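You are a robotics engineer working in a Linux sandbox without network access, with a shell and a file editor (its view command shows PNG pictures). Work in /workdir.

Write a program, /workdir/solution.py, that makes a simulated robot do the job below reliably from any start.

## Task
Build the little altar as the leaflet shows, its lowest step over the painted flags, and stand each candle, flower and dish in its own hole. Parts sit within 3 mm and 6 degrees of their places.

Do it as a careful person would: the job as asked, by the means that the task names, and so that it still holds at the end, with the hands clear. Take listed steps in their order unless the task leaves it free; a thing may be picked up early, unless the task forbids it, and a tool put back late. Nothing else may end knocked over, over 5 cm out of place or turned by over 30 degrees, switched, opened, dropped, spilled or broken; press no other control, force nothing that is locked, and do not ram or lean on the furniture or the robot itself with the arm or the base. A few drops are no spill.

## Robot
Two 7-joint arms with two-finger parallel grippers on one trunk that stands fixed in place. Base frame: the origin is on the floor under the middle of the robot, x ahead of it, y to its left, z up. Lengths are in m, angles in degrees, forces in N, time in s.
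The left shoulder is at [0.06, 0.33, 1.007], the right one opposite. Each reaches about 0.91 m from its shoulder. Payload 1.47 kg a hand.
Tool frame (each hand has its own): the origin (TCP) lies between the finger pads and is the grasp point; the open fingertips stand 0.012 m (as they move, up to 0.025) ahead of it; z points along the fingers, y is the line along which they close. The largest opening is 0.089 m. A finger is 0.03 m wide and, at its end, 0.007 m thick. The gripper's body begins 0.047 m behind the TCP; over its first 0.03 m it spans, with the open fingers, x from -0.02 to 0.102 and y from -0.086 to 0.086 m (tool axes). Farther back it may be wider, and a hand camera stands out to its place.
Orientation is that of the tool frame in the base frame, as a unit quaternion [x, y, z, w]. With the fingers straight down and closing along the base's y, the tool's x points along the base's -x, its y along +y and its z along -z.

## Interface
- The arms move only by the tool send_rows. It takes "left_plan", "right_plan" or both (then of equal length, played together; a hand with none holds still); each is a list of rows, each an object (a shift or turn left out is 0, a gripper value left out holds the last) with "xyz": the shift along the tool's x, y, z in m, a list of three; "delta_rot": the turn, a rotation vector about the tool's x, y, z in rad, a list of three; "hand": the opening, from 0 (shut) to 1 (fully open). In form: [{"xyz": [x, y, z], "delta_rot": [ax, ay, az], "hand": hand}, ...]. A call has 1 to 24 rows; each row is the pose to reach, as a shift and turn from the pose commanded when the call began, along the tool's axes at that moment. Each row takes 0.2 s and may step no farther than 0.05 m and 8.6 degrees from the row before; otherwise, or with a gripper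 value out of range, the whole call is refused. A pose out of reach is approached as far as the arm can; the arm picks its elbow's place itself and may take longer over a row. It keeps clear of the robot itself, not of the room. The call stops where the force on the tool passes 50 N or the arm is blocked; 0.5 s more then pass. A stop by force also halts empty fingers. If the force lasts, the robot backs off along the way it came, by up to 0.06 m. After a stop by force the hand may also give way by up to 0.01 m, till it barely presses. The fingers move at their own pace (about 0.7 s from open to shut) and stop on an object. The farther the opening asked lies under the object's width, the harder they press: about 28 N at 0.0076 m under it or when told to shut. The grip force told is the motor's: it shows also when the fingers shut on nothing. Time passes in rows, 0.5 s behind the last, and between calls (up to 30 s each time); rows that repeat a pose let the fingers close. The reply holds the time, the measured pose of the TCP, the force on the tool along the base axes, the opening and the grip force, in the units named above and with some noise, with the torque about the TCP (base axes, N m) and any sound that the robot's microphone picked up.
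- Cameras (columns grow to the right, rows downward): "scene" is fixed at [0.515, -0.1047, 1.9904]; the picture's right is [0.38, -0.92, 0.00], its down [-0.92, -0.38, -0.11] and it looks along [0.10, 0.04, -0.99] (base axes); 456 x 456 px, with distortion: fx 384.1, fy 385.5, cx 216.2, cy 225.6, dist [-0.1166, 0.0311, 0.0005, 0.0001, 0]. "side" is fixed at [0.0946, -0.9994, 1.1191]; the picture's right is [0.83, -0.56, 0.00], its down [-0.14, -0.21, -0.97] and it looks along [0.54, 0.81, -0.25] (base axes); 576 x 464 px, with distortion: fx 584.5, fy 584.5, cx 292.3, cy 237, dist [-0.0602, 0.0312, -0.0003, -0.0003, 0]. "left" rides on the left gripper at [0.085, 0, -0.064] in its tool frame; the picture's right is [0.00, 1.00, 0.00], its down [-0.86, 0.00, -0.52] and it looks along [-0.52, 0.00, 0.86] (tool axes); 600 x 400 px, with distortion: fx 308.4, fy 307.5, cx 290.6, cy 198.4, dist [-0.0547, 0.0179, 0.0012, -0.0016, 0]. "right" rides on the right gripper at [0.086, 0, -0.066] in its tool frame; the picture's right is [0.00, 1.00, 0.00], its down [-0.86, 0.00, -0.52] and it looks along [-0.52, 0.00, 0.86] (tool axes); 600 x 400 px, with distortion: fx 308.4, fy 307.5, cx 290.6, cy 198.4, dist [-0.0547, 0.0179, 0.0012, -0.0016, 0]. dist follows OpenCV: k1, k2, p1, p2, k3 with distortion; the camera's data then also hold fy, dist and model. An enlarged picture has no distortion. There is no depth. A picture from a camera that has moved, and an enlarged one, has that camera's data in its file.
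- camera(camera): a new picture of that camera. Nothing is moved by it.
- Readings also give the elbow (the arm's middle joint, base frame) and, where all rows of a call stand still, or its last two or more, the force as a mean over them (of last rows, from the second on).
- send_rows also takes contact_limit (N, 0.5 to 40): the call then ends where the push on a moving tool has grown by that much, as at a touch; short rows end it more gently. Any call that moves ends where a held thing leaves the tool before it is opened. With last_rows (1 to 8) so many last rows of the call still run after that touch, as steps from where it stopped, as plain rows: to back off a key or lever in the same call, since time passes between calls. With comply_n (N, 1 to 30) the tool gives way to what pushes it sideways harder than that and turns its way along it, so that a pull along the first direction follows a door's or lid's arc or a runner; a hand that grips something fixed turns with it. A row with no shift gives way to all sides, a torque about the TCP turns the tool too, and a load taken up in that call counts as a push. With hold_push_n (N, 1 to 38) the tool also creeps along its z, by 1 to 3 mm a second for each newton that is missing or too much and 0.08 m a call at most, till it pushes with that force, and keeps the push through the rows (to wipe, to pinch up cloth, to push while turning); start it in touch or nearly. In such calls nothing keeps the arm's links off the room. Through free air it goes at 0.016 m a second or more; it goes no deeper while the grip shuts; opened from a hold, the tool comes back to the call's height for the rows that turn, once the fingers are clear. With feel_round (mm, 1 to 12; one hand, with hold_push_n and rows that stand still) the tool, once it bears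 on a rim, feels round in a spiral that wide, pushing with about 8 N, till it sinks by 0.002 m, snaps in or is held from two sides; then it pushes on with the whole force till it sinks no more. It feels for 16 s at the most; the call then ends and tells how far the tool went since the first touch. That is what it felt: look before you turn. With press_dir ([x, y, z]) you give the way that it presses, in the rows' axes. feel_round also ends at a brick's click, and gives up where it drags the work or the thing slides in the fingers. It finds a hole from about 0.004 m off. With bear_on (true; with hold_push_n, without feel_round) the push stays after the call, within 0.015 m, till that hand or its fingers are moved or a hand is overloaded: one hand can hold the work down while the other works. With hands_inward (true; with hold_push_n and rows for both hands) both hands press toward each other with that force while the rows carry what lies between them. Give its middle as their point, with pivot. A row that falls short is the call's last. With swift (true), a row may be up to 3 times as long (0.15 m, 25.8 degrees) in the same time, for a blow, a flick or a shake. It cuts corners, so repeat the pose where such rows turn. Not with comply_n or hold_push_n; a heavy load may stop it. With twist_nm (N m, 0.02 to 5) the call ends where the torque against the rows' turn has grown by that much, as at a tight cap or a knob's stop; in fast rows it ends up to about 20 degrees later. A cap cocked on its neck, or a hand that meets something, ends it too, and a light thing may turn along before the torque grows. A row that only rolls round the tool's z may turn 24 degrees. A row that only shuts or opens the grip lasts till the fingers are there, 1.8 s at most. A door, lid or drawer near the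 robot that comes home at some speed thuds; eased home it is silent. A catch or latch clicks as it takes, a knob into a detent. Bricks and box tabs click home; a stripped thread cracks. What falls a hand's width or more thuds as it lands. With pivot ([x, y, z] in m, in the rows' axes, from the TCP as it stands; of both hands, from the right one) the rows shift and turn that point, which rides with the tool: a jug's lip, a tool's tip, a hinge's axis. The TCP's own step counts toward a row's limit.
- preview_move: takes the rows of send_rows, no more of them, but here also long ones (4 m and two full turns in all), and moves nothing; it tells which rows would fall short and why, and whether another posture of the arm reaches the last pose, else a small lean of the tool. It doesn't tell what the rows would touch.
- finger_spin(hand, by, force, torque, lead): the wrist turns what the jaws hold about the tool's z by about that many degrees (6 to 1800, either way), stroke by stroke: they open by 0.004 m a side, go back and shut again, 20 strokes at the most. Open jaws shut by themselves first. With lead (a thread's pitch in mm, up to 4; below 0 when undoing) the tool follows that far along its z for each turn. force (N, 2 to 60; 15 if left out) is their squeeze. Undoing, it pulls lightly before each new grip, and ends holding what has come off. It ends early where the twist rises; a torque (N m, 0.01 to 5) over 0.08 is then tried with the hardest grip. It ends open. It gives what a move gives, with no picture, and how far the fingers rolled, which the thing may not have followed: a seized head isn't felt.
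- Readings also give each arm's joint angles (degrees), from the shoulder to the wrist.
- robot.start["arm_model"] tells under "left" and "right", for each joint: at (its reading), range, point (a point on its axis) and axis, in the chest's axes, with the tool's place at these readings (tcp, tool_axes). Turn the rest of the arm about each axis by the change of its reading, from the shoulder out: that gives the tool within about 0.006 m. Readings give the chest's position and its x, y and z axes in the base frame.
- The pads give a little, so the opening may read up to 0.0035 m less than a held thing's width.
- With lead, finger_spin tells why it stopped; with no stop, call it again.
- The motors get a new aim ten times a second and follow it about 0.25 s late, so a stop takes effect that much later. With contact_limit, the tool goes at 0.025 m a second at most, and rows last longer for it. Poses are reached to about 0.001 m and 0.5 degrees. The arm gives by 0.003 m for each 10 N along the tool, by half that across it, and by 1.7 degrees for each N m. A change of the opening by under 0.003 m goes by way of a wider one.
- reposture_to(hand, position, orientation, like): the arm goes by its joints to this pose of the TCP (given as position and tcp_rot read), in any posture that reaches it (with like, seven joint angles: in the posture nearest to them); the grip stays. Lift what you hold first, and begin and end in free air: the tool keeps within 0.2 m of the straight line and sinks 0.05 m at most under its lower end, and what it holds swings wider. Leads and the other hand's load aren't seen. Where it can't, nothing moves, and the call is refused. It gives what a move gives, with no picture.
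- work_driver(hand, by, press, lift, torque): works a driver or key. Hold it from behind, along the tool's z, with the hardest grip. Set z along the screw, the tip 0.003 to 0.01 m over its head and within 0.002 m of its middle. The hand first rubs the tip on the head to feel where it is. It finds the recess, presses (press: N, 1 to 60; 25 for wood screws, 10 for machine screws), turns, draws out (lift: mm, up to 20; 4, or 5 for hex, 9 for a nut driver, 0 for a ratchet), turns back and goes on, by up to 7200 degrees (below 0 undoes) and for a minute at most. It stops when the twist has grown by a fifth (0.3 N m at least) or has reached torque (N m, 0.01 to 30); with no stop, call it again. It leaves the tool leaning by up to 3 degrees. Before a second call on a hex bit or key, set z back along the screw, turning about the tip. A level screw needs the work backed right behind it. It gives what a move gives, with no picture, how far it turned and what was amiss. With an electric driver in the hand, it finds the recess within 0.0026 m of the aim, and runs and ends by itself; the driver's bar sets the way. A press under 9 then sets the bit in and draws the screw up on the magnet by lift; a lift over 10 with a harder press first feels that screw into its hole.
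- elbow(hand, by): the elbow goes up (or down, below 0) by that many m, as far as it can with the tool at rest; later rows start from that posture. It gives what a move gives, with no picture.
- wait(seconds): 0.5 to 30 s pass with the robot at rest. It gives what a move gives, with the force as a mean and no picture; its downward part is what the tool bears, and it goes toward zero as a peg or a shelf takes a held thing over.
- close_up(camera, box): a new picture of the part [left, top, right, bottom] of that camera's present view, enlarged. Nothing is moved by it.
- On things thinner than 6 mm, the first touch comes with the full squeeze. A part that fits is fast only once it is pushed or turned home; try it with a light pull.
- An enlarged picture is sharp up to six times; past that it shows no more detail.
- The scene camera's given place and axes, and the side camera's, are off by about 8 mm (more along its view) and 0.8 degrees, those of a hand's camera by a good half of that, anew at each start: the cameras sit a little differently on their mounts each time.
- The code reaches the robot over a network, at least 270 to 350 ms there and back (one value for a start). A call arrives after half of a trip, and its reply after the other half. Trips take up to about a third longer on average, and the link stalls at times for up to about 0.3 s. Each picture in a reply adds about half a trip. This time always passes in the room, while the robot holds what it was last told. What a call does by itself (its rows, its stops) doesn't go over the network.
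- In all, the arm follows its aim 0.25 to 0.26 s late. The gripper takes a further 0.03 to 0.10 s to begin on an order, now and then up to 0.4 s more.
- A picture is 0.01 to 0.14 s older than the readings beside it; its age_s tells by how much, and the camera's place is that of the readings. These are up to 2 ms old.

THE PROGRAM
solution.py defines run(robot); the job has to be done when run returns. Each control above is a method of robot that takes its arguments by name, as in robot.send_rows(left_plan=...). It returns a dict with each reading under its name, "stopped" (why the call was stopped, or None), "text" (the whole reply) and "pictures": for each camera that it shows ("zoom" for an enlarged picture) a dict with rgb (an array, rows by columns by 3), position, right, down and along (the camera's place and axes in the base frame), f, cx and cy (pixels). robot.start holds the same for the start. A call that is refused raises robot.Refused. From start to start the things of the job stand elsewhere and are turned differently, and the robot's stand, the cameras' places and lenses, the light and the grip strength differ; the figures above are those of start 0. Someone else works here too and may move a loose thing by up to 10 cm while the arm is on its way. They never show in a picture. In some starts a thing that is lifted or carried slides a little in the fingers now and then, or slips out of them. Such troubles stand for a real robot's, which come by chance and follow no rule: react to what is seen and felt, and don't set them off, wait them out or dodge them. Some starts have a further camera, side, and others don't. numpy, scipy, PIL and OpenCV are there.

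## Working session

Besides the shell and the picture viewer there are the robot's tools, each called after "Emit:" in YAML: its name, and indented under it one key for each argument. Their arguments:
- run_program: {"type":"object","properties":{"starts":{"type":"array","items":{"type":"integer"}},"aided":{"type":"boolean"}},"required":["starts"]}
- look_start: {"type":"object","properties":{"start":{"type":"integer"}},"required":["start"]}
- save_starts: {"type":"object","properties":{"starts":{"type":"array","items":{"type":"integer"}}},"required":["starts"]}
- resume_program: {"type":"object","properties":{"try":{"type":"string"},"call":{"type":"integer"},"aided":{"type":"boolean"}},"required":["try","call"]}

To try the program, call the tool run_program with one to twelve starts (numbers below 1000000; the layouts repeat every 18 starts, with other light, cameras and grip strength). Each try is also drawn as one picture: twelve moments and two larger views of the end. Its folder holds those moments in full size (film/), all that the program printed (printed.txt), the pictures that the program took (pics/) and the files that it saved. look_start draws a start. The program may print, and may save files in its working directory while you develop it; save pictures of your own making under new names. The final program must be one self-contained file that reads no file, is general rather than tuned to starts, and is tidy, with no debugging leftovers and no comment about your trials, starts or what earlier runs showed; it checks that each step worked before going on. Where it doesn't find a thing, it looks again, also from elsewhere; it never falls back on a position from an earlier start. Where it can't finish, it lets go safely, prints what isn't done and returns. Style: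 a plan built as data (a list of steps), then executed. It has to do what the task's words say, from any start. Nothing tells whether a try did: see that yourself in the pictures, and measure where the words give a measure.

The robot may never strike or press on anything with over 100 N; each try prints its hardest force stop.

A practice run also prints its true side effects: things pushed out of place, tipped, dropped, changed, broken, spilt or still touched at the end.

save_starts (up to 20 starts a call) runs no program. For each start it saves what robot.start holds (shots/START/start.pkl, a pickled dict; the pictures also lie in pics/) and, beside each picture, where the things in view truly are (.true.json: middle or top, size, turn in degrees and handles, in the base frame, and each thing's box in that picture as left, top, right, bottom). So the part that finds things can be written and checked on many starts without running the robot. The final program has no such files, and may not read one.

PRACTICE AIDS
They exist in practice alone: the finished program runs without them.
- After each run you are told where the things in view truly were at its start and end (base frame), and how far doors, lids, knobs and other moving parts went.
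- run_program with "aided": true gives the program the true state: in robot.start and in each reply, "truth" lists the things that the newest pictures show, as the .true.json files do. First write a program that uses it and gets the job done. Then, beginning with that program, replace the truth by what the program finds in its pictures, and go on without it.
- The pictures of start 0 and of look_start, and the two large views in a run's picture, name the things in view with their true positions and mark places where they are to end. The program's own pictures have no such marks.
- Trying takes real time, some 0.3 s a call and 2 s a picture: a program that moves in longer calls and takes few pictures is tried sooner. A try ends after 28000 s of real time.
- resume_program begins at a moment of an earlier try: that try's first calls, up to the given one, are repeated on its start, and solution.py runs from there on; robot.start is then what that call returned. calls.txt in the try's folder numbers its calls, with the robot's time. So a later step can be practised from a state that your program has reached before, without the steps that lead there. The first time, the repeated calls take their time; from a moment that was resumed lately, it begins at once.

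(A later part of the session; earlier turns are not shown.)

```bash
cd /workdir && cat src/i_job.py
```

```text
# ---------------------------------------------------------------- building

FOOTED = ("purple step", "orange step", "pink step", "arch", "bowl", "pot")      # parts that stand on the bare table
DISHES = ("bowl", "pot")


class Builder(Sight):
    """Carries out the steps of the plan."""

    def approach(self, part, target):
        """Goes over a part and measures it; gives the transfer that brings it from there to target()."""
        for _ in range(4):
            transfer = plan_transfer(part, target(), self.obstacles(part))
            if transfer is None:
                raise Trouble(f"no way to hold the {part} is within reach")
            hand, wide = transfer.hand, transfer.grasp.wide
            note("take", part.kind, hand, round(transfer.cost, 1), describe(hand, transfer.pick), describe(hand, transfer.place))  # DEV
            over = shifted(transfer.pick @ pose(None, (0, 0, -0.05)), 0.02 * UP)
            self.travel(hand, self.obstacles().cleared(over, wide), wide)
            views = self.shoot([hand], part.cloud, 0.04)
            if part in self.altar and not self.refit_altar(views):
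                self.find_altar()
            elif part not in self.altar and not self.refit(part, views):
                keep("lost", views, self.parts)  # DEV
                raise Trouble(f"the {part} isn't where it was")
            if alike(part, part.pose, transfer.origin, 3 * MM):
                measured = nearest_alike(part.kind, part.pose, transfer.origin)
                transfer.in_hand = inverse(transfer.pick) @ transfer.origin
                transfer.origin, transfer.pick = measured, measured @ inverse(transfer.in_hand)
                return transfer
        raise Trouble(f"the {part} doesn't stay where it is")

    def close_in(self, transfer):
        """Lowers the open fingers round a part, with a look before and after; tells whether it has stayed."""
        hand, wide = transfer.hand, transfer.grasp.wide
        self.travel(hand, self.obstacles().cleared(transfer.pick, wide), wide)
        if not self.stays(transfer.part, hand):
            return False
        self.move(hand, [transfer.pick], 5 * MM, contact_limit=7)
        return self.stays(transfer.part, hand)

    def take(self, part, target):
        """Shuts the fingers on a part, ready to bring it to target(); in doubt it is measured again first."""
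        transfer = self.approach(part, target)
        if not self.close_in(transfer):
            note("DOUBT")  # DEV
            transfer = self.approach(part, target)
            self.travel(transfer.hand, transfer.pick, transfer.grasp.wide)
        width = self.arms.grip(transfer.hand, 0)
        note("grip", width, self.arms.state[transfer.hand + "_contact_force"], change(self.arms.tool(transfer.hand), transfer.pick))  # DEV
        if abs(width - transfer.grasp.width) > 3.5 * MM:
            self.arms.grip(transfer.hand, transfer.grasp.wide)
            raise Trouble(f"the fingers shut to {width / MM:.0f} mm on the {part}")
        return transfer

    def pick_up(self, part, target):
        """Takes a loose part and lifts it out of its holder; one that the fingers miss is sought anew."""
        try:
            self.held = self.take(part, target)
        except Trouble:
            self.lose(part)
            raise
        hand, part.sunk, part.shaded = self.held.hand, False, True
        self.move(hand, [shifted(self.arms.aims[hand], (DEPTH[part.kind] + 0.012) * UP)], 4 * MM, contact_limit=20)

    def holding(self, target):
        """The tool's pose with which the held part is at target."""
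        held = self.held
        return nearest_alike(held.part.kind, target, held.place @ held.in_hand) @ inverse(held.in_hand)

    def gap(self, seated):
        """How far the hand stands over the pose at which its part would be seated."""
        self.follow()
        note("gap", change(self.arms.tool(self.held.hand), seated), self.arms.state[self.held.hand + "_contact_force"], self.arms.state["stopped"])  # DEV
        return self.arms.tool(self.held.hand)[2, 3] - seated[2, 3]

    def lower(self, seated, limit):
        """Goes straight down, to a touch of that force."""
        self.arms.move(self.held.hand, [shifted(seated, -0.012 * UP)], 2 * MM, contact_limit=limit)
        return self.gap(seated)

    def insert(self, seated, feel):
        """Lowers the held part into its hole, feeling round on the rim if asked to; tells whether it is in."""
        hand, depth = self.held.hand, DEPTH[self.held.part.kind]
        gap = self.lower(seated, 5)
        if feel and abs(gap - depth) < 2.5 * MM:
            aim = self.arms.aims[hand]
            self.arms.play(hand, [aim] * 4, hold_push_n=8, feel_round=3, press_dir=(-aim[2, :3]).tolist())
            note("feel")  # DEV
            gap = self.gap(seated)
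        if 1.5 * MM < gap < depth - 1 * MM:
            gap = self.lower(seated, 10)
        return -4 * MM < gap < 2.1 * MM

    def release(self, hand, rest=None):
        """Opens the fingers a little and draws them away till they are clear; a held part stays at rest."""
        if self.held:
            part, self.held = self.held.part, None
            part.pose, part.sunk, part.shaded = nearest_alike(part.kind, rest, part.pose), tilt(rest) < 30, False
        opening = self.arms.grip(hand, self.arms.opening(hand) + 9 * MM)
        obstacles, start = self.obstacles(), self.arms.aims[hand]
        overhung = obstacles.gaps(start, opening, (0.012, 0.024)).min() < -0.5 * MM
        back = start @ pose(None, (0, 0, -0.03 * overhung))
        self.move(hand, [back] * int(overhung) + [obstacles.cleared(shifted(back, 0.02 * UP), opening)], 8 * MM)

    def set_down(self, target):
        hand, seated = self.held.hand, self.holding(target)
        self.travel(hand, shifted(seated, (DEPTH[self.held.part.kind] + 0.008) * UP))
        self.insert(seated, feel=tilt(target) < 30 and self.held.part.kind not in FOOTED)
        self.release(hand, target)

    def put_back(self):
        self.held.place = self.held.pick
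        self.set_down(self.held.origin)

    def free_places(self, part, swept):
        """For each of some free spots, nearest first, the poses in which a part fits there."""
        table, margin = self.table, 0.038 if part.kind in DISHES else 0.018
        if part.kind == "side" and swept is None:      # it is laid on the base, where both hands can stand it up
            level, free = self.base.cloud[:, 2].max(), table.room(self.others(part, self.base)) > margin
            borne = table.distance(~table.near([self.base.skin], 8 * MM)) > 0.05
        else:
            level, borne = table.height, table.cells[..., 0] < 0.72
            free = (table.room(self.others(part)) > margin) & (table.distance(~table.ground) > 0.75 * margin)
        if swept is not None:
            free &= table.distance(swept) > 0.038
        stands = part.kind in FOOTED and not (part.fallen and part.kind == "arch")
        rests = [resting(part.kind, level, lean) for lean in ([np.eye(3)] if stands else FALLEN[part.kind])]
        rests = [T for group in rests for T in group[::1 + len(group) // (10 if stands else 30)]]
        spots, used = table.cells[::3, ::3][(free & borne)[::3, ::3]], []
        for spot in spots[np.argsort(np.linalg.norm(spots - part.middle[:2], axis=1) + spots[:, 0])]:
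            if all(np.linalg.norm(spot - other) > 0.06 for other in used):
                poses = [shifted(T, np.r_[spot - apply(T, part.shape.middle)[:2], 0]) for T in rests]
                poses = [T for T in poses if free[table.index(apply(T, part.shape.cloud))].all()]
                if poses:
                    used.append(spot)
                    yield spot, poses

    def park(self, part, swept=None, seat=None):
        """Sets a part down on a free spot: outside the swept cells, or such that it can go on to its seat."""
        obstacles, options = self.obstacles(part), []
        for spot, poses in itertools.islice(self.free_places(part, swept), 12):
            for T in poses:
                plans = [plan_transfer(part, T, obstacles)]
                if plans[0] and seat is not None:
                    plans.append(plan_transfer(replace(part, pose=T), seat, obstacles))
                if all(plans):
                    options.append((sum(plan.cost for plan in plans) + 8 * np.linalg.norm(spot - part.middle[:2]), T))
            if len(options) >= 4:
                break
        if not options:
            self.lose(part)
            raise Trouble(f"the {part} can't be brought to a better place")
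        target = min(options, key=lambda option: option[0])[1]
        note("park", part.kind, target[:3, 3], heading(target))  # DEV
        self.pick_up(part, lambda: target)
        self.set_down(target)

    def fetch(self, slot):
        """Lifts the handiest part for a slot; one that has strayed comes first, and is laid ready if need be."""
        fitting = [part for part in self.loose if (part.colour, part.kind) == (slot.colour, slot.kind)]
        plans = [plan_transfer(part, self.seat(slot), self.obstacles(part)) for part in fitting]
        if any(plans):
            part = min(filter(None, plans), key=lambda plan: plan.cost - 20 * plan.part.strayed).part
        else:
            part = max(fitting, key=lambda part: part.strayed)
            if not part.fallen and part.kind not in FOOTED:
                self.lose(part)
                raise Trouble(f"the {part} is out of reach")
            self.park(part, seat=self.seat(slot))
        self.pick_up(part, lambda: self.seat(slot))

    def hover(self, slot):
        """The tool's pose with the held part over its seat; the lower steps keep clear of the riser behind them."""
        aside = 8 * MM * (slot.kind in ("purple step", "orange step"))
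        return self.holding(self.seat(slot) @ pose(None, (-aside, 0, DEPTH[slot.kind] + 0.014)))

    def offer(self, slot, feel):
        """Brings the held part down into its seat and tells whether it is in; if not, raises it again."""
        hand, seated = self.held.hand, self.holding(self.seat(slot))
        above = shifted(seated, (DEPTH[slot.kind] + 0.012) * UP)
        self.move(hand, [self.hover(slot), above], 5 * MM, 2.0, contact_limit=7)
        if self.insert(seated, feel):
            return True
        self.move(hand, [above, self.hover(slot)], 5 * MM)
        return False

    def mount(self, slot):
        """Puts a part into its slot, and checks that it sits there."""
        if self.setbacks and self.mounted and all(part.kind in ("base", "side", "purple step") for part in self.altar):
            self.draw_base()
        if self.held and self.arms.twisted(self.held.hand):
            self.go_home(self.held.hand)
        if self.held and Posture(self.held.hand, self.hover(slot)).spare < 0:
            self.put_back()
        sag = 0.04 if self.held else 0     # a part that is still held after a trouble may have slid far down
        if not self.held:
            self.fetch(slot)
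        hand, part = self.held.hand, self.held.part
        self.travel(hand, shifted(self.hover(slot), sag * UP))
        seat = self.seat(slot)
        probes = np.vstack([part.cloud, apply(seat, part.shape.cloud)])
        cameras = self.watch(hand, seat[:3, 3] + 0.02 * UP, probes[probes[:, 2] > seat[2, 3] - MM][::9])
        note("watch", cameras, describe(OTHER[hand], self.arms.tool(OTHER[hand])))  # DEV
        if sag:
            self.gauge(slot, cameras, sag)
            self.move(hand, [self.hover(slot)], 5 * MM, 2.0, contact_limit=7)
        if not any(self.gauge(slot, cameras) and self.offer(slot, feel) for feel in (False, True, True)):
            self.travel(hand, shifted(self.held.pick, 0.08 * UP))
            self.find_altar()
            raise Trouble(f"the {part} won't go in")
        self.release(hand, self.seat(slot))
        points = np.vstack([part.cloud, patch(part.pose[:3, 3], 0.035)])
        self.mounted[slot] = part
        self.check(slot, self.shoot(cameras, points))

    def check(self, slot, views):
        """Makes sure that a slot's part sits in it, with a second look where these views leave a doubt."""
        part = self.mounted[slot]
        part.pose = nearest_alike(part.kind, self.seat(slot), part.pose)
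        if not self.sits(part, slot, views):
            hand = "left" if slot.place[1] > 0 else "right"
            self.go_home(OTHER[hand])
            if not self.sits(part, slot, self.look_round(hand, part.middle, 3, max(0.06, part.shape.radius))):
                del self.mounted[slot]
                self.lose(part)
                raise Trouble(f"the {part} doesn't sit in its place")

    @cached_property
    def base_goal(self):
        """Where both hands reach all over the base: square at the table's near edge, with room at its sides."""
        room = self.table.room([part for part in self.loose if part.kind not in DISHES])
        options = []
        for y in np.arange(-0.16, 0.1, 0.005):
            T = pose(None, (self.table.near_edge(y) + 0.112, y, self.table.height))
            T = nearest_alike("base", T, self.base.pose)
            beside = apply(T, self.base.shape.cloud[np.abs(self.base.shape.cloud[:, 0]) < 0.085])
            options.append((abs(y + 0.06) + 3 * max(0, 0.03 - room[self.table.index(beside)].min()), T))
        return min(options, key=lambda option: option[0])[1]

    def draw_base(self):
        """Slides the base within reach by its first side, after setting aside what lies in its way."""
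        goal, handle = self.base_goal, self.altar[1]
        note("goal", goal[:3, 3], change(goal, self.base.pose))  # DEV
        for _ in range(3):
            error = difference(goal, self.base.pose)
            if np.linalg.norm(error[:2]) < 9 * MM and abs(error[5]) < 3 * DEG:
                return
            if self.held:
                self.put_back()
            track = [moved(self.base.pose, share * error) for share in np.linspace(0, 1, 12)]
            swept = self.table.near([apply(T, self.base.shape.skin) for T in track], 4 * MM)
            distance = self.table.distance(swept)
            for part in self.loose:
                movable = part.kind in DISHES or (part.fallen and self.setbacks < 3)
                if movable and distance[self.table.index(part.cloud)].min() < 0.02:
                    self.park(part, swept)
            hand = self.take(handle, lambda: goal @ inverse(self.base.pose) @ handle.pose).hand
            start = self.arms.aims[hand]
            self.arms.move(hand, [goal @ inverse(self.base.pose) @ start], 5 * MM, 1.0, contact_limit=20)
            reached = self.arms.tool(hand) @ inverse(start) @ self.base.pose
            reached = pose(about("z", heading(reached)), (*reached[:2, 3], self.base.pose[2, 3]))
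            self.altar_body([self.base]).move(difference(reached, self.base.pose))
            note("drawn", self.arms.state["stopped"], change(reached, goal))  # DEV
            self.release(hand)
            if not self.refit_altar(self.look_round(hand, self.base.middle, 2, 0.17), 15 * MM):
                self.find_altar()
        raise Trouble("the base doesn't come near")

    def inspect(self):
        """Looks the altar over; an offering that has left its hole since is put in again."""
        for slot in SLOTS:
            if slot not in self.mounted:
                self.mount(slot)
        views = []
        for hand in HANDS:
            self.go_home(OTHER[hand])
            views += self.look_round(hand, self.base.middle + 0.1 * UP, 2, 0.15)
        if not self.refit_altar(views):
            self.find_altar()
        for slot in SLOTS:
            if slot.kind not in CARRIER.values():
                self.check(slot, views)

    def withdraw(self):
        """Puts back what is still held or, failing that, sets it straight down; takes both hands clear."""
        if self.held and self.setbacks < 2:
            self.put_back()
        elif self.held:
            hand = self.held.hand
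            self.lower(shifted(self.arms.aims[hand], (self.table.height - self.held.part.cloud[:, 2].min()) * UP), 5)
            self.release(hand, self.held.part.pose)
        for hand in HANDS:
            self.go_home(hand)

    def attempt(self, action, *arguments):
        """Does one step, again after each trouble; tells the last trouble if it never works."""
        for self.setbacks in range(6):
            try:
                if action != "withdraw":
                    self.find_lost()
                getattr(self, action)(*arguments)
                return None
            except (Trouble, ValueError) as error:
                trouble = error
                print(f"Trouble in the step {action}: {trouble}")
                note("TROUBLE", trouble, "" if isinstance(error, Trouble) else traceback.format_exc())  # DEV
        return trouble


# ---------------------------------------------------------------- the job

PLAN = [
    ("survey",),
    ("mount", Slot("wood", "side", (0, -100, 22))),
    ("draw_base",),
    ("mount", Slot("wood", "side", (0, 100, 22))),
    ("mount", Slot("purple", "purple step", (-60, 0, 52))),
    ("mount", Slot("orange", "orange step", (0, 0, 82))),
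    ("mount", Slot("pink", "pink step", (60, 0, 112))),
    ("mount", Slot("green", "cross", (60, 0, 120))),
    ("mount", Slot("yellow", "marigold", (60, -60, 120))),
    ("mount", Slot("yellow", "marigold", (60, 60, 120))),
    ("mount", Slot("wood", "post", (60, -118, 120))),
    ("mount", Slot("wood", "post", (60, 118, 120))),
    ("mount", Slot("green", "arch", (60, 0, 190))),
    ("mount", Slot("white", "candle", (0, -72, 90))),
    ("mount", Slot("blue", "candle", (0, -24, 90))),
    ("mount", Slot("blue", "candle", (0, 24, 90))),
    ("mount", Slot("white", "candle", (0, 72, 90))),
    ("mount", Slot("red", "pot", (-60, 0, 60))),
    ("mount", Slot("cream", "bowl", (-60, -68, 60))),
    ("mount", Slot("cream", "bowl", (-60, 68, 60))),
    ("inspect",),
    ("withdraw",),
]
SLOTS = [step[1] for step in PLAN if step[0] == "mount"]


def run(robot):
    robot = recorded(robot)  # DEV
    builder = Builder(robot)
    for number, step in enumerate(PLAN):
        note("==", *step)  # DEV
        trouble = builder.attempt(*step)
        if trouble:
            builder.attempt("withdraw")
            print(f"Stopped, because {trouble}. Not done:")
            for undone in PLAN[number:-1]:
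                print("  ", *undone)
            return
    print("The altar is built.")
```

```bash
cd /workdir && cat src/f_plan.py src/g_world.py
```

```text
# ---------------------------------------------------------------- the table, free room and grasps

class Table:
    """A map of the table top: where it is, and where a tray, rack or rail stands on it."""

    CELL = 4 * MM
    CORNER = np.array([0.4, -0.8])

    def __init__(self, height, views, parts):
        self.height = height
        self.cells = np.stack(np.mgrid[:170, :400], -1) * self.CELL + self.CORNER
        level, high = (self.colours(views, parts, height + up) for up in (0, 12 * MM))
        wooden = (np.abs(level[..., 0] - level[..., 1]) < 0.11) & (np.abs(level[..., 2] - level[..., 1]) < 0.11)
        covered = np.isnan(level[..., 0]) & self.near([p.skin for p in parts], 25 * MM)
        ground = cv2.morphologyEx((wooden | covered).astype(np.uint8), cv2.MORPH_CLOSE, np.ones((5, 5)))
        self.ground = cv2.morphologyEx(ground, cv2.MORPH_OPEN, np.ones((15, 15))) > 0
        light = np.nan_to_num(high.mean(2))
        usual = cv2.medianBlur((np.clip(light, -1, 1) * 100 + 100).astype(np.uint8), 11) / 100 - 1
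        raised = ((light > 0.3) | ((light > usual + 0.2) & (light > -0.05))) & self.ground
        _, labels, sizes, _ = cv2.connectedComponentsWithStats(raised.astype(np.uint8))
        self.raised = raised & (sizes[labels, cv2.CC_STAT_AREA] >= 5)
        spots = self.cells[self.raised]
        self.fixtures = np.vstack([np.c_[spots, np.full(len(spots), height + up)] for up in (5 * MM, 12 * MM)])

    def colours(self, views, parts, z):
        """Each cell's log colour, relative to the table's, as most views show it at that height."""
        points = np.dstack([self.cells, np.full(self.cells.shape[:2], z)])
        layers = []
        for view in views:
            pixels = view.project(points)[0]
            bare = cv2.erode(unclaimed(view, parts).astype(np.float32), np.ones((5, 5)))
            logs = np.log(sample(view.rgb, pixels) / view.camera.table_colour + 0.03) - 0.03
            layers.append(np.where((view.contains(pixels) & (sample(bare, pixels) > 0.99))[..., None], logs, np.nan))
        layers = np.sort(layers, axis=0)
        middle = np.maximum((~np.isnan(layers)).sum(0) - 1, 0) // 2
        return np.take_along_axis(layers, middle[None], 0)[0]

    def index(self, points):
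        cell = ((points[..., :2] - self.CORNER) / self.CELL).round().astype(int)
        return tuple(np.clip(cell[..., k], 0, self.cells.shape[k] - 1) for k in (0, 1))

    def near(self, clouds, within):
        mask = np.zeros(self.cells.shape[:2], bool)
        for cloud in clouds:
            mask[self.index(cloud)] = True
        return self.distance(mask) <= within

    def distance(self, mask):
        """How far each cell is from the mask's cells."""
        return cv2.distanceTransform((~mask).astype(np.uint8), cv2.DIST_L2, 5) * self.CELL

    def near_edge(self, y):
        """The x at which the table begins, along most of a stretch round that y."""
        stretch = np.abs(self.cells[0, :, 1] - y) < 0.2
        return np.median(self.cells[self.ground[:, stretch].argmax(0), 0, 0])

    def takes_up(self, cloud):
        """Whether a fixture stands where these points would be."""
        return (self.near([self.cells[self.raised]], self.CELL)[self.index(cloud)]
                & (cloud[:, 2] < self.height + 9 * MM)).mean() > 0.25

    def room(self, parts):
        """How far each cell is from the fixtures and from these parts."""
        return self.distance(self.raised | self.near([p.skin for p in parts], 0))


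class Obstacles:
    """What a hand and its load must keep clear of."""

    def __init__(self, table, parts):
        self.height, clouds = table.height, [table.fixtures] + [p.skin for p in parts]
        self.points = np.vstack(clouds)
        self.owner = np.repeat(np.arange(len(clouds)), [len(c) for c in clouds])
        self.count, self.tree = len(clouds), cKDTree(self.points)

    def gaps(self, T, opening, lifts=(0.0,)):
        """How near the gripper comes to the table top and to each thing, at a pose raised by these lifts."""
        boxes = gripper_boxes(opening)
        ends = boxes[:, :, None] * T[2, :3, None].T
        gaps = np.full(self.count + 1, 0.03)
        gaps[0] = T[2, 3] + min(lifts) + ends.min(1).sum(-1).min() - self.height
        local = apply(inverse(T), self.points)
        for lift in lifts:
            points = local - lift * T[2, :3]
            close = np.flatnonzero((points[:, 2] < 0.056) & (np.abs(points[:, 1]) < 0.12)
                                   & (np.abs(points[:, 0] - 0.028) < 0.105))
            points = points[close]
            apart = np.maximum(boxes[:, :1] - points, points - boxes[:, 1:]).max(2).min(0, initial=1)
            np.minimum.at(gaps, self.owner[close] + 1, apart)
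        return gaps

    def load_gap(self, points):
        """How near a load comes to anything, even if it slides down in the fingers."""
        points = np.vstack([points, points - 0.018 * UP])
        return min(self.tree.query(points, distance_upper_bound=0.02)[0].min(), points[:, 2].min() - self.height)

    def lift(self, T, opening, load=None):
        """How far a pose must be raised for the gripper and its load (points in the tool frame) to be clear."""
        lift = 0.0
        while lift < 0.3 and (self.gaps(T, opening, (lift, lift + 0.03, lift + 0.06)).min() < 14 * MM or (
                load is not None and self.load_gap(apply(T, load) + lift * UP) < 12 * MM)):
            lift += 0.01
        return lift

    def cleared(self, T, opening):
        return shifted(T, self.lift(T, opening) * UP)

    def route(self, hand, start, goal, opening, load=None):
        """A way from start to goal that hops over what stands between, widely since the arm cuts corners."""
        leg = [start] + between(hand, start, goal, 0.02, 8.0)
        heights, lifts = np.array([(T[2, 3], self.lift(T, opening, load)) for T in leg]).T
        lifts = np.maximum(maximum_filter1d((heights + lifts) * (lifts > 0), 5) - heights, 0)
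        hull = ConvexHull(np.r_[np.c_[np.linspace(0, 1, len(leg)), lifts], [(0, -1), (1, -1)]])
        corners = np.sort(hull.vertices[hull.vertices < len(leg)])
        return [shifted(leg[i], lifts[i] * UP) for i in corners] + [goal]


@dataclass(frozen=True)
class Grasp:
    tool: np.ndarray           # the tool's pose in the part's frame
    width: float
    cost: float

    @property
    def wide(self):
        """The opening with which the fingers come down round the part."""
        return self.width + (10 if self.width > 50 * MM else 14) * MM

    @property
    def loose(self):
        """The opening with which they leave it."""
        return self.width + 8 * MM


def upright_grasps(kind):
    """The ways to take a standing part from above: (yaw, width, lean, the TCP in the part's frame, cost)."""
    def tip(lean):
        return 23 * np.cos(lean * DEG) + 15 * abs(np.sin(lean * DEG))

    for lean in (0, 10, -10, 20, -20, 30, -30, 38) + {"side": (45,)}.get(kind, (15, 25) * ("step" in kind)):
        if kind == "side":
            yield from ((yaw, 8, lean, (8, 0, 62), 0) for yaw in (0, 180))
        elif "step" in kind:
            depths = (8, 0), (4, 1.5), (0, 5), (-2, 8), (-4, 12)
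            for y, (under, cost) in itertools.product(range(-54, 55, 18), depths):
                yield 90, 56, lean, (0, y, tip(lean) - under - 1.5), abs(y) / 25 + cost
        elif kind == "arch":
            for y in range(-50, 51, 25):
                yield 90, 8, lean, (0, y, 16 + 56 * np.sqrt(1 - (y / 118) ** 2)), abs(y) / 25
        elif kind == "cross":
            yield 90, 8, lean, (0, 0, 86), 0
            yield 0, 12, lean, (0, 0, 79 + tip(lean)), 2
        else:
            width, height = {"marigold": (31, 46), "post": (16, 60), "candle": (14, 51)}.get(kind, (44, tip(lean) + 4))
            yield 0, width, lean, (0, 0, height), 0


# Where a fallen part is taken: the tool's yaws, the width, a spot in its middle plane, that spot's height
# as it lies, and how far the hand's way of coming is pitched from the part's top toward its back.
FALLEN_GRIPS = {"side": [((90, -90), 60, (60, 0, 75), 4, 0), ((90, -90), 56, (-59, 0, 10), 4, -90)],
                "arch": [((0,), 18, (0, y, 9), 8.5, 0) for y in (-118, 118)],
                "cross": [((0,), 12, (0, 0, 42), 7.5, 0)], "marigold": [((0,), 30, (0, 0, 32), 14, 0)],
                "post": [((0,), 16, (0, 0, 45), 8, 0)], "candle": [((0,), 14, (0, 0, 31), 7.8, 0)]}


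def fallen_grasps(kind):
    """The same for a part that lies: aslant, to stand it up, or from straight above, to lay it elsewhere."""
    for yaws, width, spot, height, pitch in FALLEN_GRIPS[kind]:
        frame = pose(about("y", pitch), np.array(spot) * MM)
        for yaw, lean, clear in itertools.product(yaws, (-36, -45, -54, -65, -78, -90), (1.8, 3.5)):
            sine, cosine = -np.sin(lean * DEG), np.cos(lean * DEG)
            back = fingertip(width + 3) * sine + 15 * cosine + clear - height
            point = about("z", yaw) @ [back, 0, 11 * cosine]
            yield Grasp(frame @ leaning(yaw, lean, point), width * MM, clear)
            if lean < -60:
                yield Grasp(frame @ leaning(yaw + 180, -lean, point), width * MM, clear + 1)


def leaning(yaw, lean, point):
    return pose(tool_axes(yaw, lean), np.array(point) * MM)


def grasps(part):
    if part.fallen and part.kind in FALLEN_GRIPS:
        found = fallen_grasps(part.kind)
    else:
        found = (Grasp(leaning(yaw, lean, point), width * MM, cost + (lean / 25) ** 2)
                 for yaw, width, lean, point, cost in upright_grasps(part.kind))
    return sorted(found, key=lambda grasp: grasp.cost)


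def symmetries(kind):
    yaws = range(0, 360, 15) if kind in ROUND else (0,) if kind == "side" else (0, 180)
    return [pose(about("z", yaw)) for yaw in yaws]


def nearest_alike(kind, target, T):
    """The pose that fills the same room as target and is turned most like T."""
    yaw = heading(inverse(target) @ T)
    yaw = yaw if kind in ROUND else 0 if kind == "side" else 180 * round(yaw / 180)
    return target @ pose(about("z", yaw))


def holds(hand, kind, T, grasp, opening, obstacles, lift, bound=np.inf):
    """The tool poses that hold a part at pose T with a grasp, as (cost, wrist roll, pose); cheapest first."""
    found = []
    for symmetry in symmetries(kind):
        tool = T @ symmetry @ grasp.tool
        posture = Posture(hand, tool)
        if tool[2, 2] > -0.55 or not posture.strain < bound:
            continue
        cost = max(posture.strain, Posture(hand, shifted(tool, lift * UP)).strain)
        gaps = obstacles.gaps(tool, opening, (0, 0.012, 0.03, 0.05, 0.075, 0.1)) / MM if cost < bound else np.zeros(2)
        cost += (np.maximum(0, 11 - gaps[1:]) ** 2).sum() / 20
        if gaps.min() > 1.0 and cost < bound:
            found.append((cost, posture.joints[6], tool))
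            bound = min(bound, cost + 1.5)
    return sorted(found, key=lambda hold: hold[0])


@dataclass
class Transfer:
    """How one hand brings a part from its origin to another place."""
    cost: float
    hand: str
    part: Part
    origin: np.ndarray
    grasp: Grasp
    pick: np.ndarray
    place: np.ndarray
    in_hand: np.ndarray = None     # the part's pose in the tool frame, once it is held


def plan_transfer(part, target, obstacles):
    """The easiest way to take a part from where it is to target with one grasp, or None."""
    best, bound = None, np.inf
    for grasp, hand in itertools.product(grasps(part), HANDS):
        if grasp.cost > bound:
            break
        picks = holds(hand, part.kind, part.pose, grasp, grasp.wide, obstacles, 0.04, bound - grasp.cost)
        places = picks and holds(hand, part.kind, target, grasp, grasp.loose, obstacles, 0.025,
                                 bound - grasp.cost - picks[0][0])
        for (first, roll, pick), (second, new_roll, place) in itertools.product(picks, places):
            cost = grasp.cost + first + second + abs(new_roll - roll) / 120
            if cost < bound:
                best, bound = Transfer(cost, hand, part, part.pose, grasp, pick, place), cost
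    return best


# ---------------------------------------------------------------- the hands among the things

TABLE_HEIGHT = 0.74        # a first guess; the survey measures it
WORKSPACE = np.array([0.73, 0.0, TABLE_HEIGHT])
HOME = {hand: pose(tool_axes(0, 10), (0.42, 0.42 * SIGN[hand], 1.05)) for hand in HANDS}

# How far a part goes into or onto what carries it, and what that is.
DEPTH = {kind: (8 if "step" in kind else {"side": 18, "bowl": 6, "pot": 6}.get(kind, 12)) * MM for kind in SHAPES}
CARRIER = {"side": "base", "purple step": "side", "orange step": "side", "pink step": "side",
           "cross": "pink step", "marigold": "pink step", "post": "pink step", "arch": "post",
           "candle": "orange step", "bowl": "purple step", "pot": "purple step"}


@dataclass(frozen=True)
class Slot:
    """A place on the altar: mm from the table under the base's middle; the painted flags are toward -x."""
    colour: str
    kind: str
    place: tuple

    def __str__(self):
        return f"{Part(self.colour, self.kind)} at {self.place}"


def patch(point, radius):
    """The corners of a level square round a point."""
    return point + np.c_[rectangle(radius, radius), np.zeros(4)]


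class World:
    """Where the parts and the hands are, and moves and pictures that take account of them."""

    def __init__(self, robot):
        self.arms = Arms(robot)
        self.cameras = {"left": Camera(), "right": Camera(), "scene": Camera(2 * Camera().doubt)}
        self.lenses = {name: View(robot.start["pictures"][name], self.cameras[name]) for name in self.cameras}
        self.eyes = {hand: inverse(self.arms.tool(hand)) @ self.lenses[hand].given for hand in HANDS}
        self.table = self.base = None
        self.parts, self.lost, self.mounted = [], [], {}
        self.held = None       # the transfer of the part that is in a hand
        self.setbacks, self.dice = 0, np.random.default_rng(0)

    @property
    def altar(self):
        return [self.base, *self.mounted.values()]

    @property
    def loose(self):
        return [part for part in self.parts if part not in self.altar]

    def seat(self, slot):
        return self.base.pose @ pose(None, np.array(slot.place) * MM)

    def others(self, *parts):
        return [part for part in self.parts if part not in parts]

    def obstacles(self, *but):
        return Obstacles(self.table, self.others(*but) + self.lost)

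    def busy(self, hand):
        return self.held is not None and self.held.hand == hand

    def whim(self):
        """A bit of chance in a choice of viewpoints, so that a step that is tried again sees things anew."""
        return 0.25 * min(self.setbacks, 2) * self.dice.normal()

    def lose(self, part):
        self.parts.remove(part)
        self.lost.append(part)

    def follow(self):
        """Brings the held part along with its hand, and notices when it has slipped out."""
        held = self.held
        if held:
            held.part.pose = self.arms.tool(held.hand) @ held.in_hand
            if self.arms.opening(held.hand) < held.grasp.width - 5 * MM:
                self.held = None
                self.lose(held.part)
                raise Trouble(f"the {held.part} slipped out of the fingers")

    def lens(self, name):
        """A camera's whole view as it is now, without a picture."""
        lens = self.lenses[name]
        if name in HANDS:
            lens.given = self.arms.tool(name) @ self.eyes[name]
        return lens

    def shoot(self, names, points=None, margin=0.015):
        """Lets the arms come to rest and takes these cameras' pictures, enlarged to hold the points and a margin."""
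        self.arms.call("wait", seconds=0.5)
        self.follow()
        blockers = [(gripper_solid(self.arms.opening(hand)), self.arms.tool(hand)) for hand in HANDS]
        views = []
        for name in names:
            lens = self.lens(name)
            low, high = np.zeros(2), lens.size - 1.0
            if points is not None:
                pixels, depth = lens.project(points)
                spare = (margin * lens.f / depth)[:, None]
                low, high = np.clip((pixels - spare).min(0), low, high), np.clip((pixels + spare).max(0), low, high)
            half = np.clip(((high - low) / lens.size).max(), 1 / 5, 0.99) * lens.size / 2
            middle = np.clip((low + high) / 2, half, lens.size - half)
            reply = self.arms.call("close_up", camera=name, box=np.r_[middle - half, middle + half].tolist())
            views.append(View(reply["pictures"]["zoom"], self.cameras[name], blockers))
        return views

    def vantages(self, hand, point, leans, distances):
        """The tool poses within reach that have a point in the middle of the hand's picture, with their strain."""
        eye, found = self.eyes[hand], []
        for yaw, lean, distance in itertools.product(range(-180, 180, 15), leans, distances):
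            axes = tool_axes(yaw, lean)
            T = pose(axes, point - axes @ (eye[:3, 3] + distance * eye[:3, 2]))
            found.append((Posture(hand, T).strain, T))
        return [(strain, T) for strain, T in found if strain < 6]

    def way(self, hand, goal, opening, start=None):
        """A route for a hand and its load, and how near it comes to the other arm."""
        start = self.arms.aims[hand] if start is None else start
        part = self.held.part if self.busy(hand) else None
        load = part and apply(self.held.in_hand, part.shape.cloud)
        way = self.obstacles(part).route(hand, start, goal, opening, load) if self.table else [start, goal, goal]
        other = arm_balls(OTHER[hand], self.arms.tool(OTHER[hand]))
        poses = [T for A, B in zip([start] + way, way) for T in between(hand, A, B, 0.04, 15)]
        return way, min(arms_apart(arm_balls(hand, T), other) for T in poses)

    def travel(self, hand, goal, opening=None):
        """Goes up, over and down to a pose; the way down ends at a touch."""
        homeward = goal is HOME[hand]
        if self.arms.twisted(hand) and not homeward and not self.busy(hand):
            self.go_home(hand)
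        way, apart = self.way(hand, goal, max(self.arms.opening(hand), opening or 0))
        if apart < 10 * MM and not homeward and not self.busy(OTHER[hand]):
            self.go_home(OTHER[hand])
        self.move(hand, way[:1], 0.015)
        self.move(hand, way[1:-1], 0.03 if self.busy(hand) else 0.045, opening=opening)
        if way[-2][2, 3] > goal[2, 3] + 2 * MM:
            self.move(hand, [goal], 5 * MM, contact_limit=7)

    def move(self, hand, way, shift, degrees=7.0, **options):
        """Moves through some poses; a stop short of the last is a trouble."""
        error = difference(way[0], self.arms.aims[hand])
        if len(way) > 1 or np.linalg.norm(error[:3]) > 1 * MM or np.linalg.norm(error[3:]) > 0.5 * DEG:
            stopped = self.arms.move(hand, way, shift, degrees, **options)
            self.follow()
            if stopped and np.linalg.norm(difference(way[-1], self.arms.tool(hand))[:3]) > 3 * MM:
                raise Trouble(f"the {hand} hand was stopped: {stopped}")

    def go_home(self, hand):
        self.travel(hand, HOME[hand])
        if self.arms.twisted(hand, 12):
            self.arms.reposture(hand, HOME[hand])

    def look_round(self, hand, point, count, radius=None):
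        """Pictures of a place from straight above and from as many different sides as the hand can reach."""
        choice = [(strain, T) for strain, T in self.vantages(hand, point, (-5, 10, 31, 42), (0.30, 0.35, 0.40))
                  if T[2, 3] > point[2] + 0.17]
        if self.table:
            obstacles, other = self.obstacles(), arm_balls(OTHER[hand], self.arms.tool(OTHER[hand]))
            choice = [(strain + 3 * self.whim(), T) for strain, T in choice
                      if min(obstacles.gaps(T, FULL_OPENING).min(), arms_apart(arm_balls(hand, T), other)) > 25 * MM]
        chosen = []
        while choice and len(chosen) < count:
            def merit(strain, T):
                sight = T[:3, :3] @ self.eyes[hand][:3, 2]
                if not chosen:
                    return 5 * T[2, 3] - 10 * sight[2] - 0.3 * strain
                apart = [np.linalg.norm(difference(T, B)[3:]) / 3
                         + np.linalg.norm(sight - B[:3, :3] @ self.eyes[hand][:3, 2]) for B in chosen]
                return min(apart) - 0.1 * strain
            chosen.append(max(choice, key=lambda option: merit(*option))[1])
        views = {}
        for index in np.argsort([Posture(hand, T).joints[6] for T in chosen]):
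            self.travel(hand, chosen[index], FULL_OPENING)
            views[index] = self.shoot([hand], None if radius is None else patch(point, radius))[0]
        return [views[index] for index in sorted(views)]

    def watch(self, hand, point, probes):
        """Brings the other hand's camera to where it sees the probes from the side; names the cameras that see them."""
        watcher, tool = OTHER[hand], self.arms.tool(hand)
        own = unit((point - (tool @ self.eyes[hand])[:3, 3])[:2])
        solids = [(p.shape, p.pose) for p in self.parts] + [(gripper_solid(self.arms.opening(hand)), tool)]
        balls, obstacles, options = arm_balls(hand, tool), self.obstacles(), []
        for strain, T in self.vantages(watcher, point, (-32, -22, -12, 0), (0.25, 0.30, 0.36, 0.43)):
            eye = (T @ self.eyes[watcher])[:3, 3]
            sight, distance = unit(point - eye), np.linalg.norm(point - eye)
            if arms_apart(arm_balls(watcher, T), balls) > 25 * MM and obstacles.gaps(T, FULL_OPENING).min() > 20 * MM:
                rays, length = unit(probes - eye), np.linalg.norm(probes - eye, axis=1)
                hit = np.min([solid.first_hit(apply(inverse(P), eye), rays @ P[:3, :3]) for solid, P in solids], axis=0)
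                aside = sight[0] * own[1] - sight[1] * own[0]
                cost = 3 * (hit < length - 12 * MM).mean() - 2 * aside ** 2 + 3 * distance + 0.15 * strain
                options.append((cost + self.whim(), T))
        for _, T in sorted(options, key=lambda option: option[0])[:12]:
            direct = not self.arms.twisted(watcher) and self.way(watcher, T, FULL_OPENING)[1] > 12 * MM
            if direct or self.way(watcher, T, FULL_OPENING, HOME[watcher])[1] > 12 * MM:
                if not direct:
                    self.go_home(watcher)
                self.travel(watcher, T, FULL_OPENING)
                return hand, watcher
        return (hand,)
```

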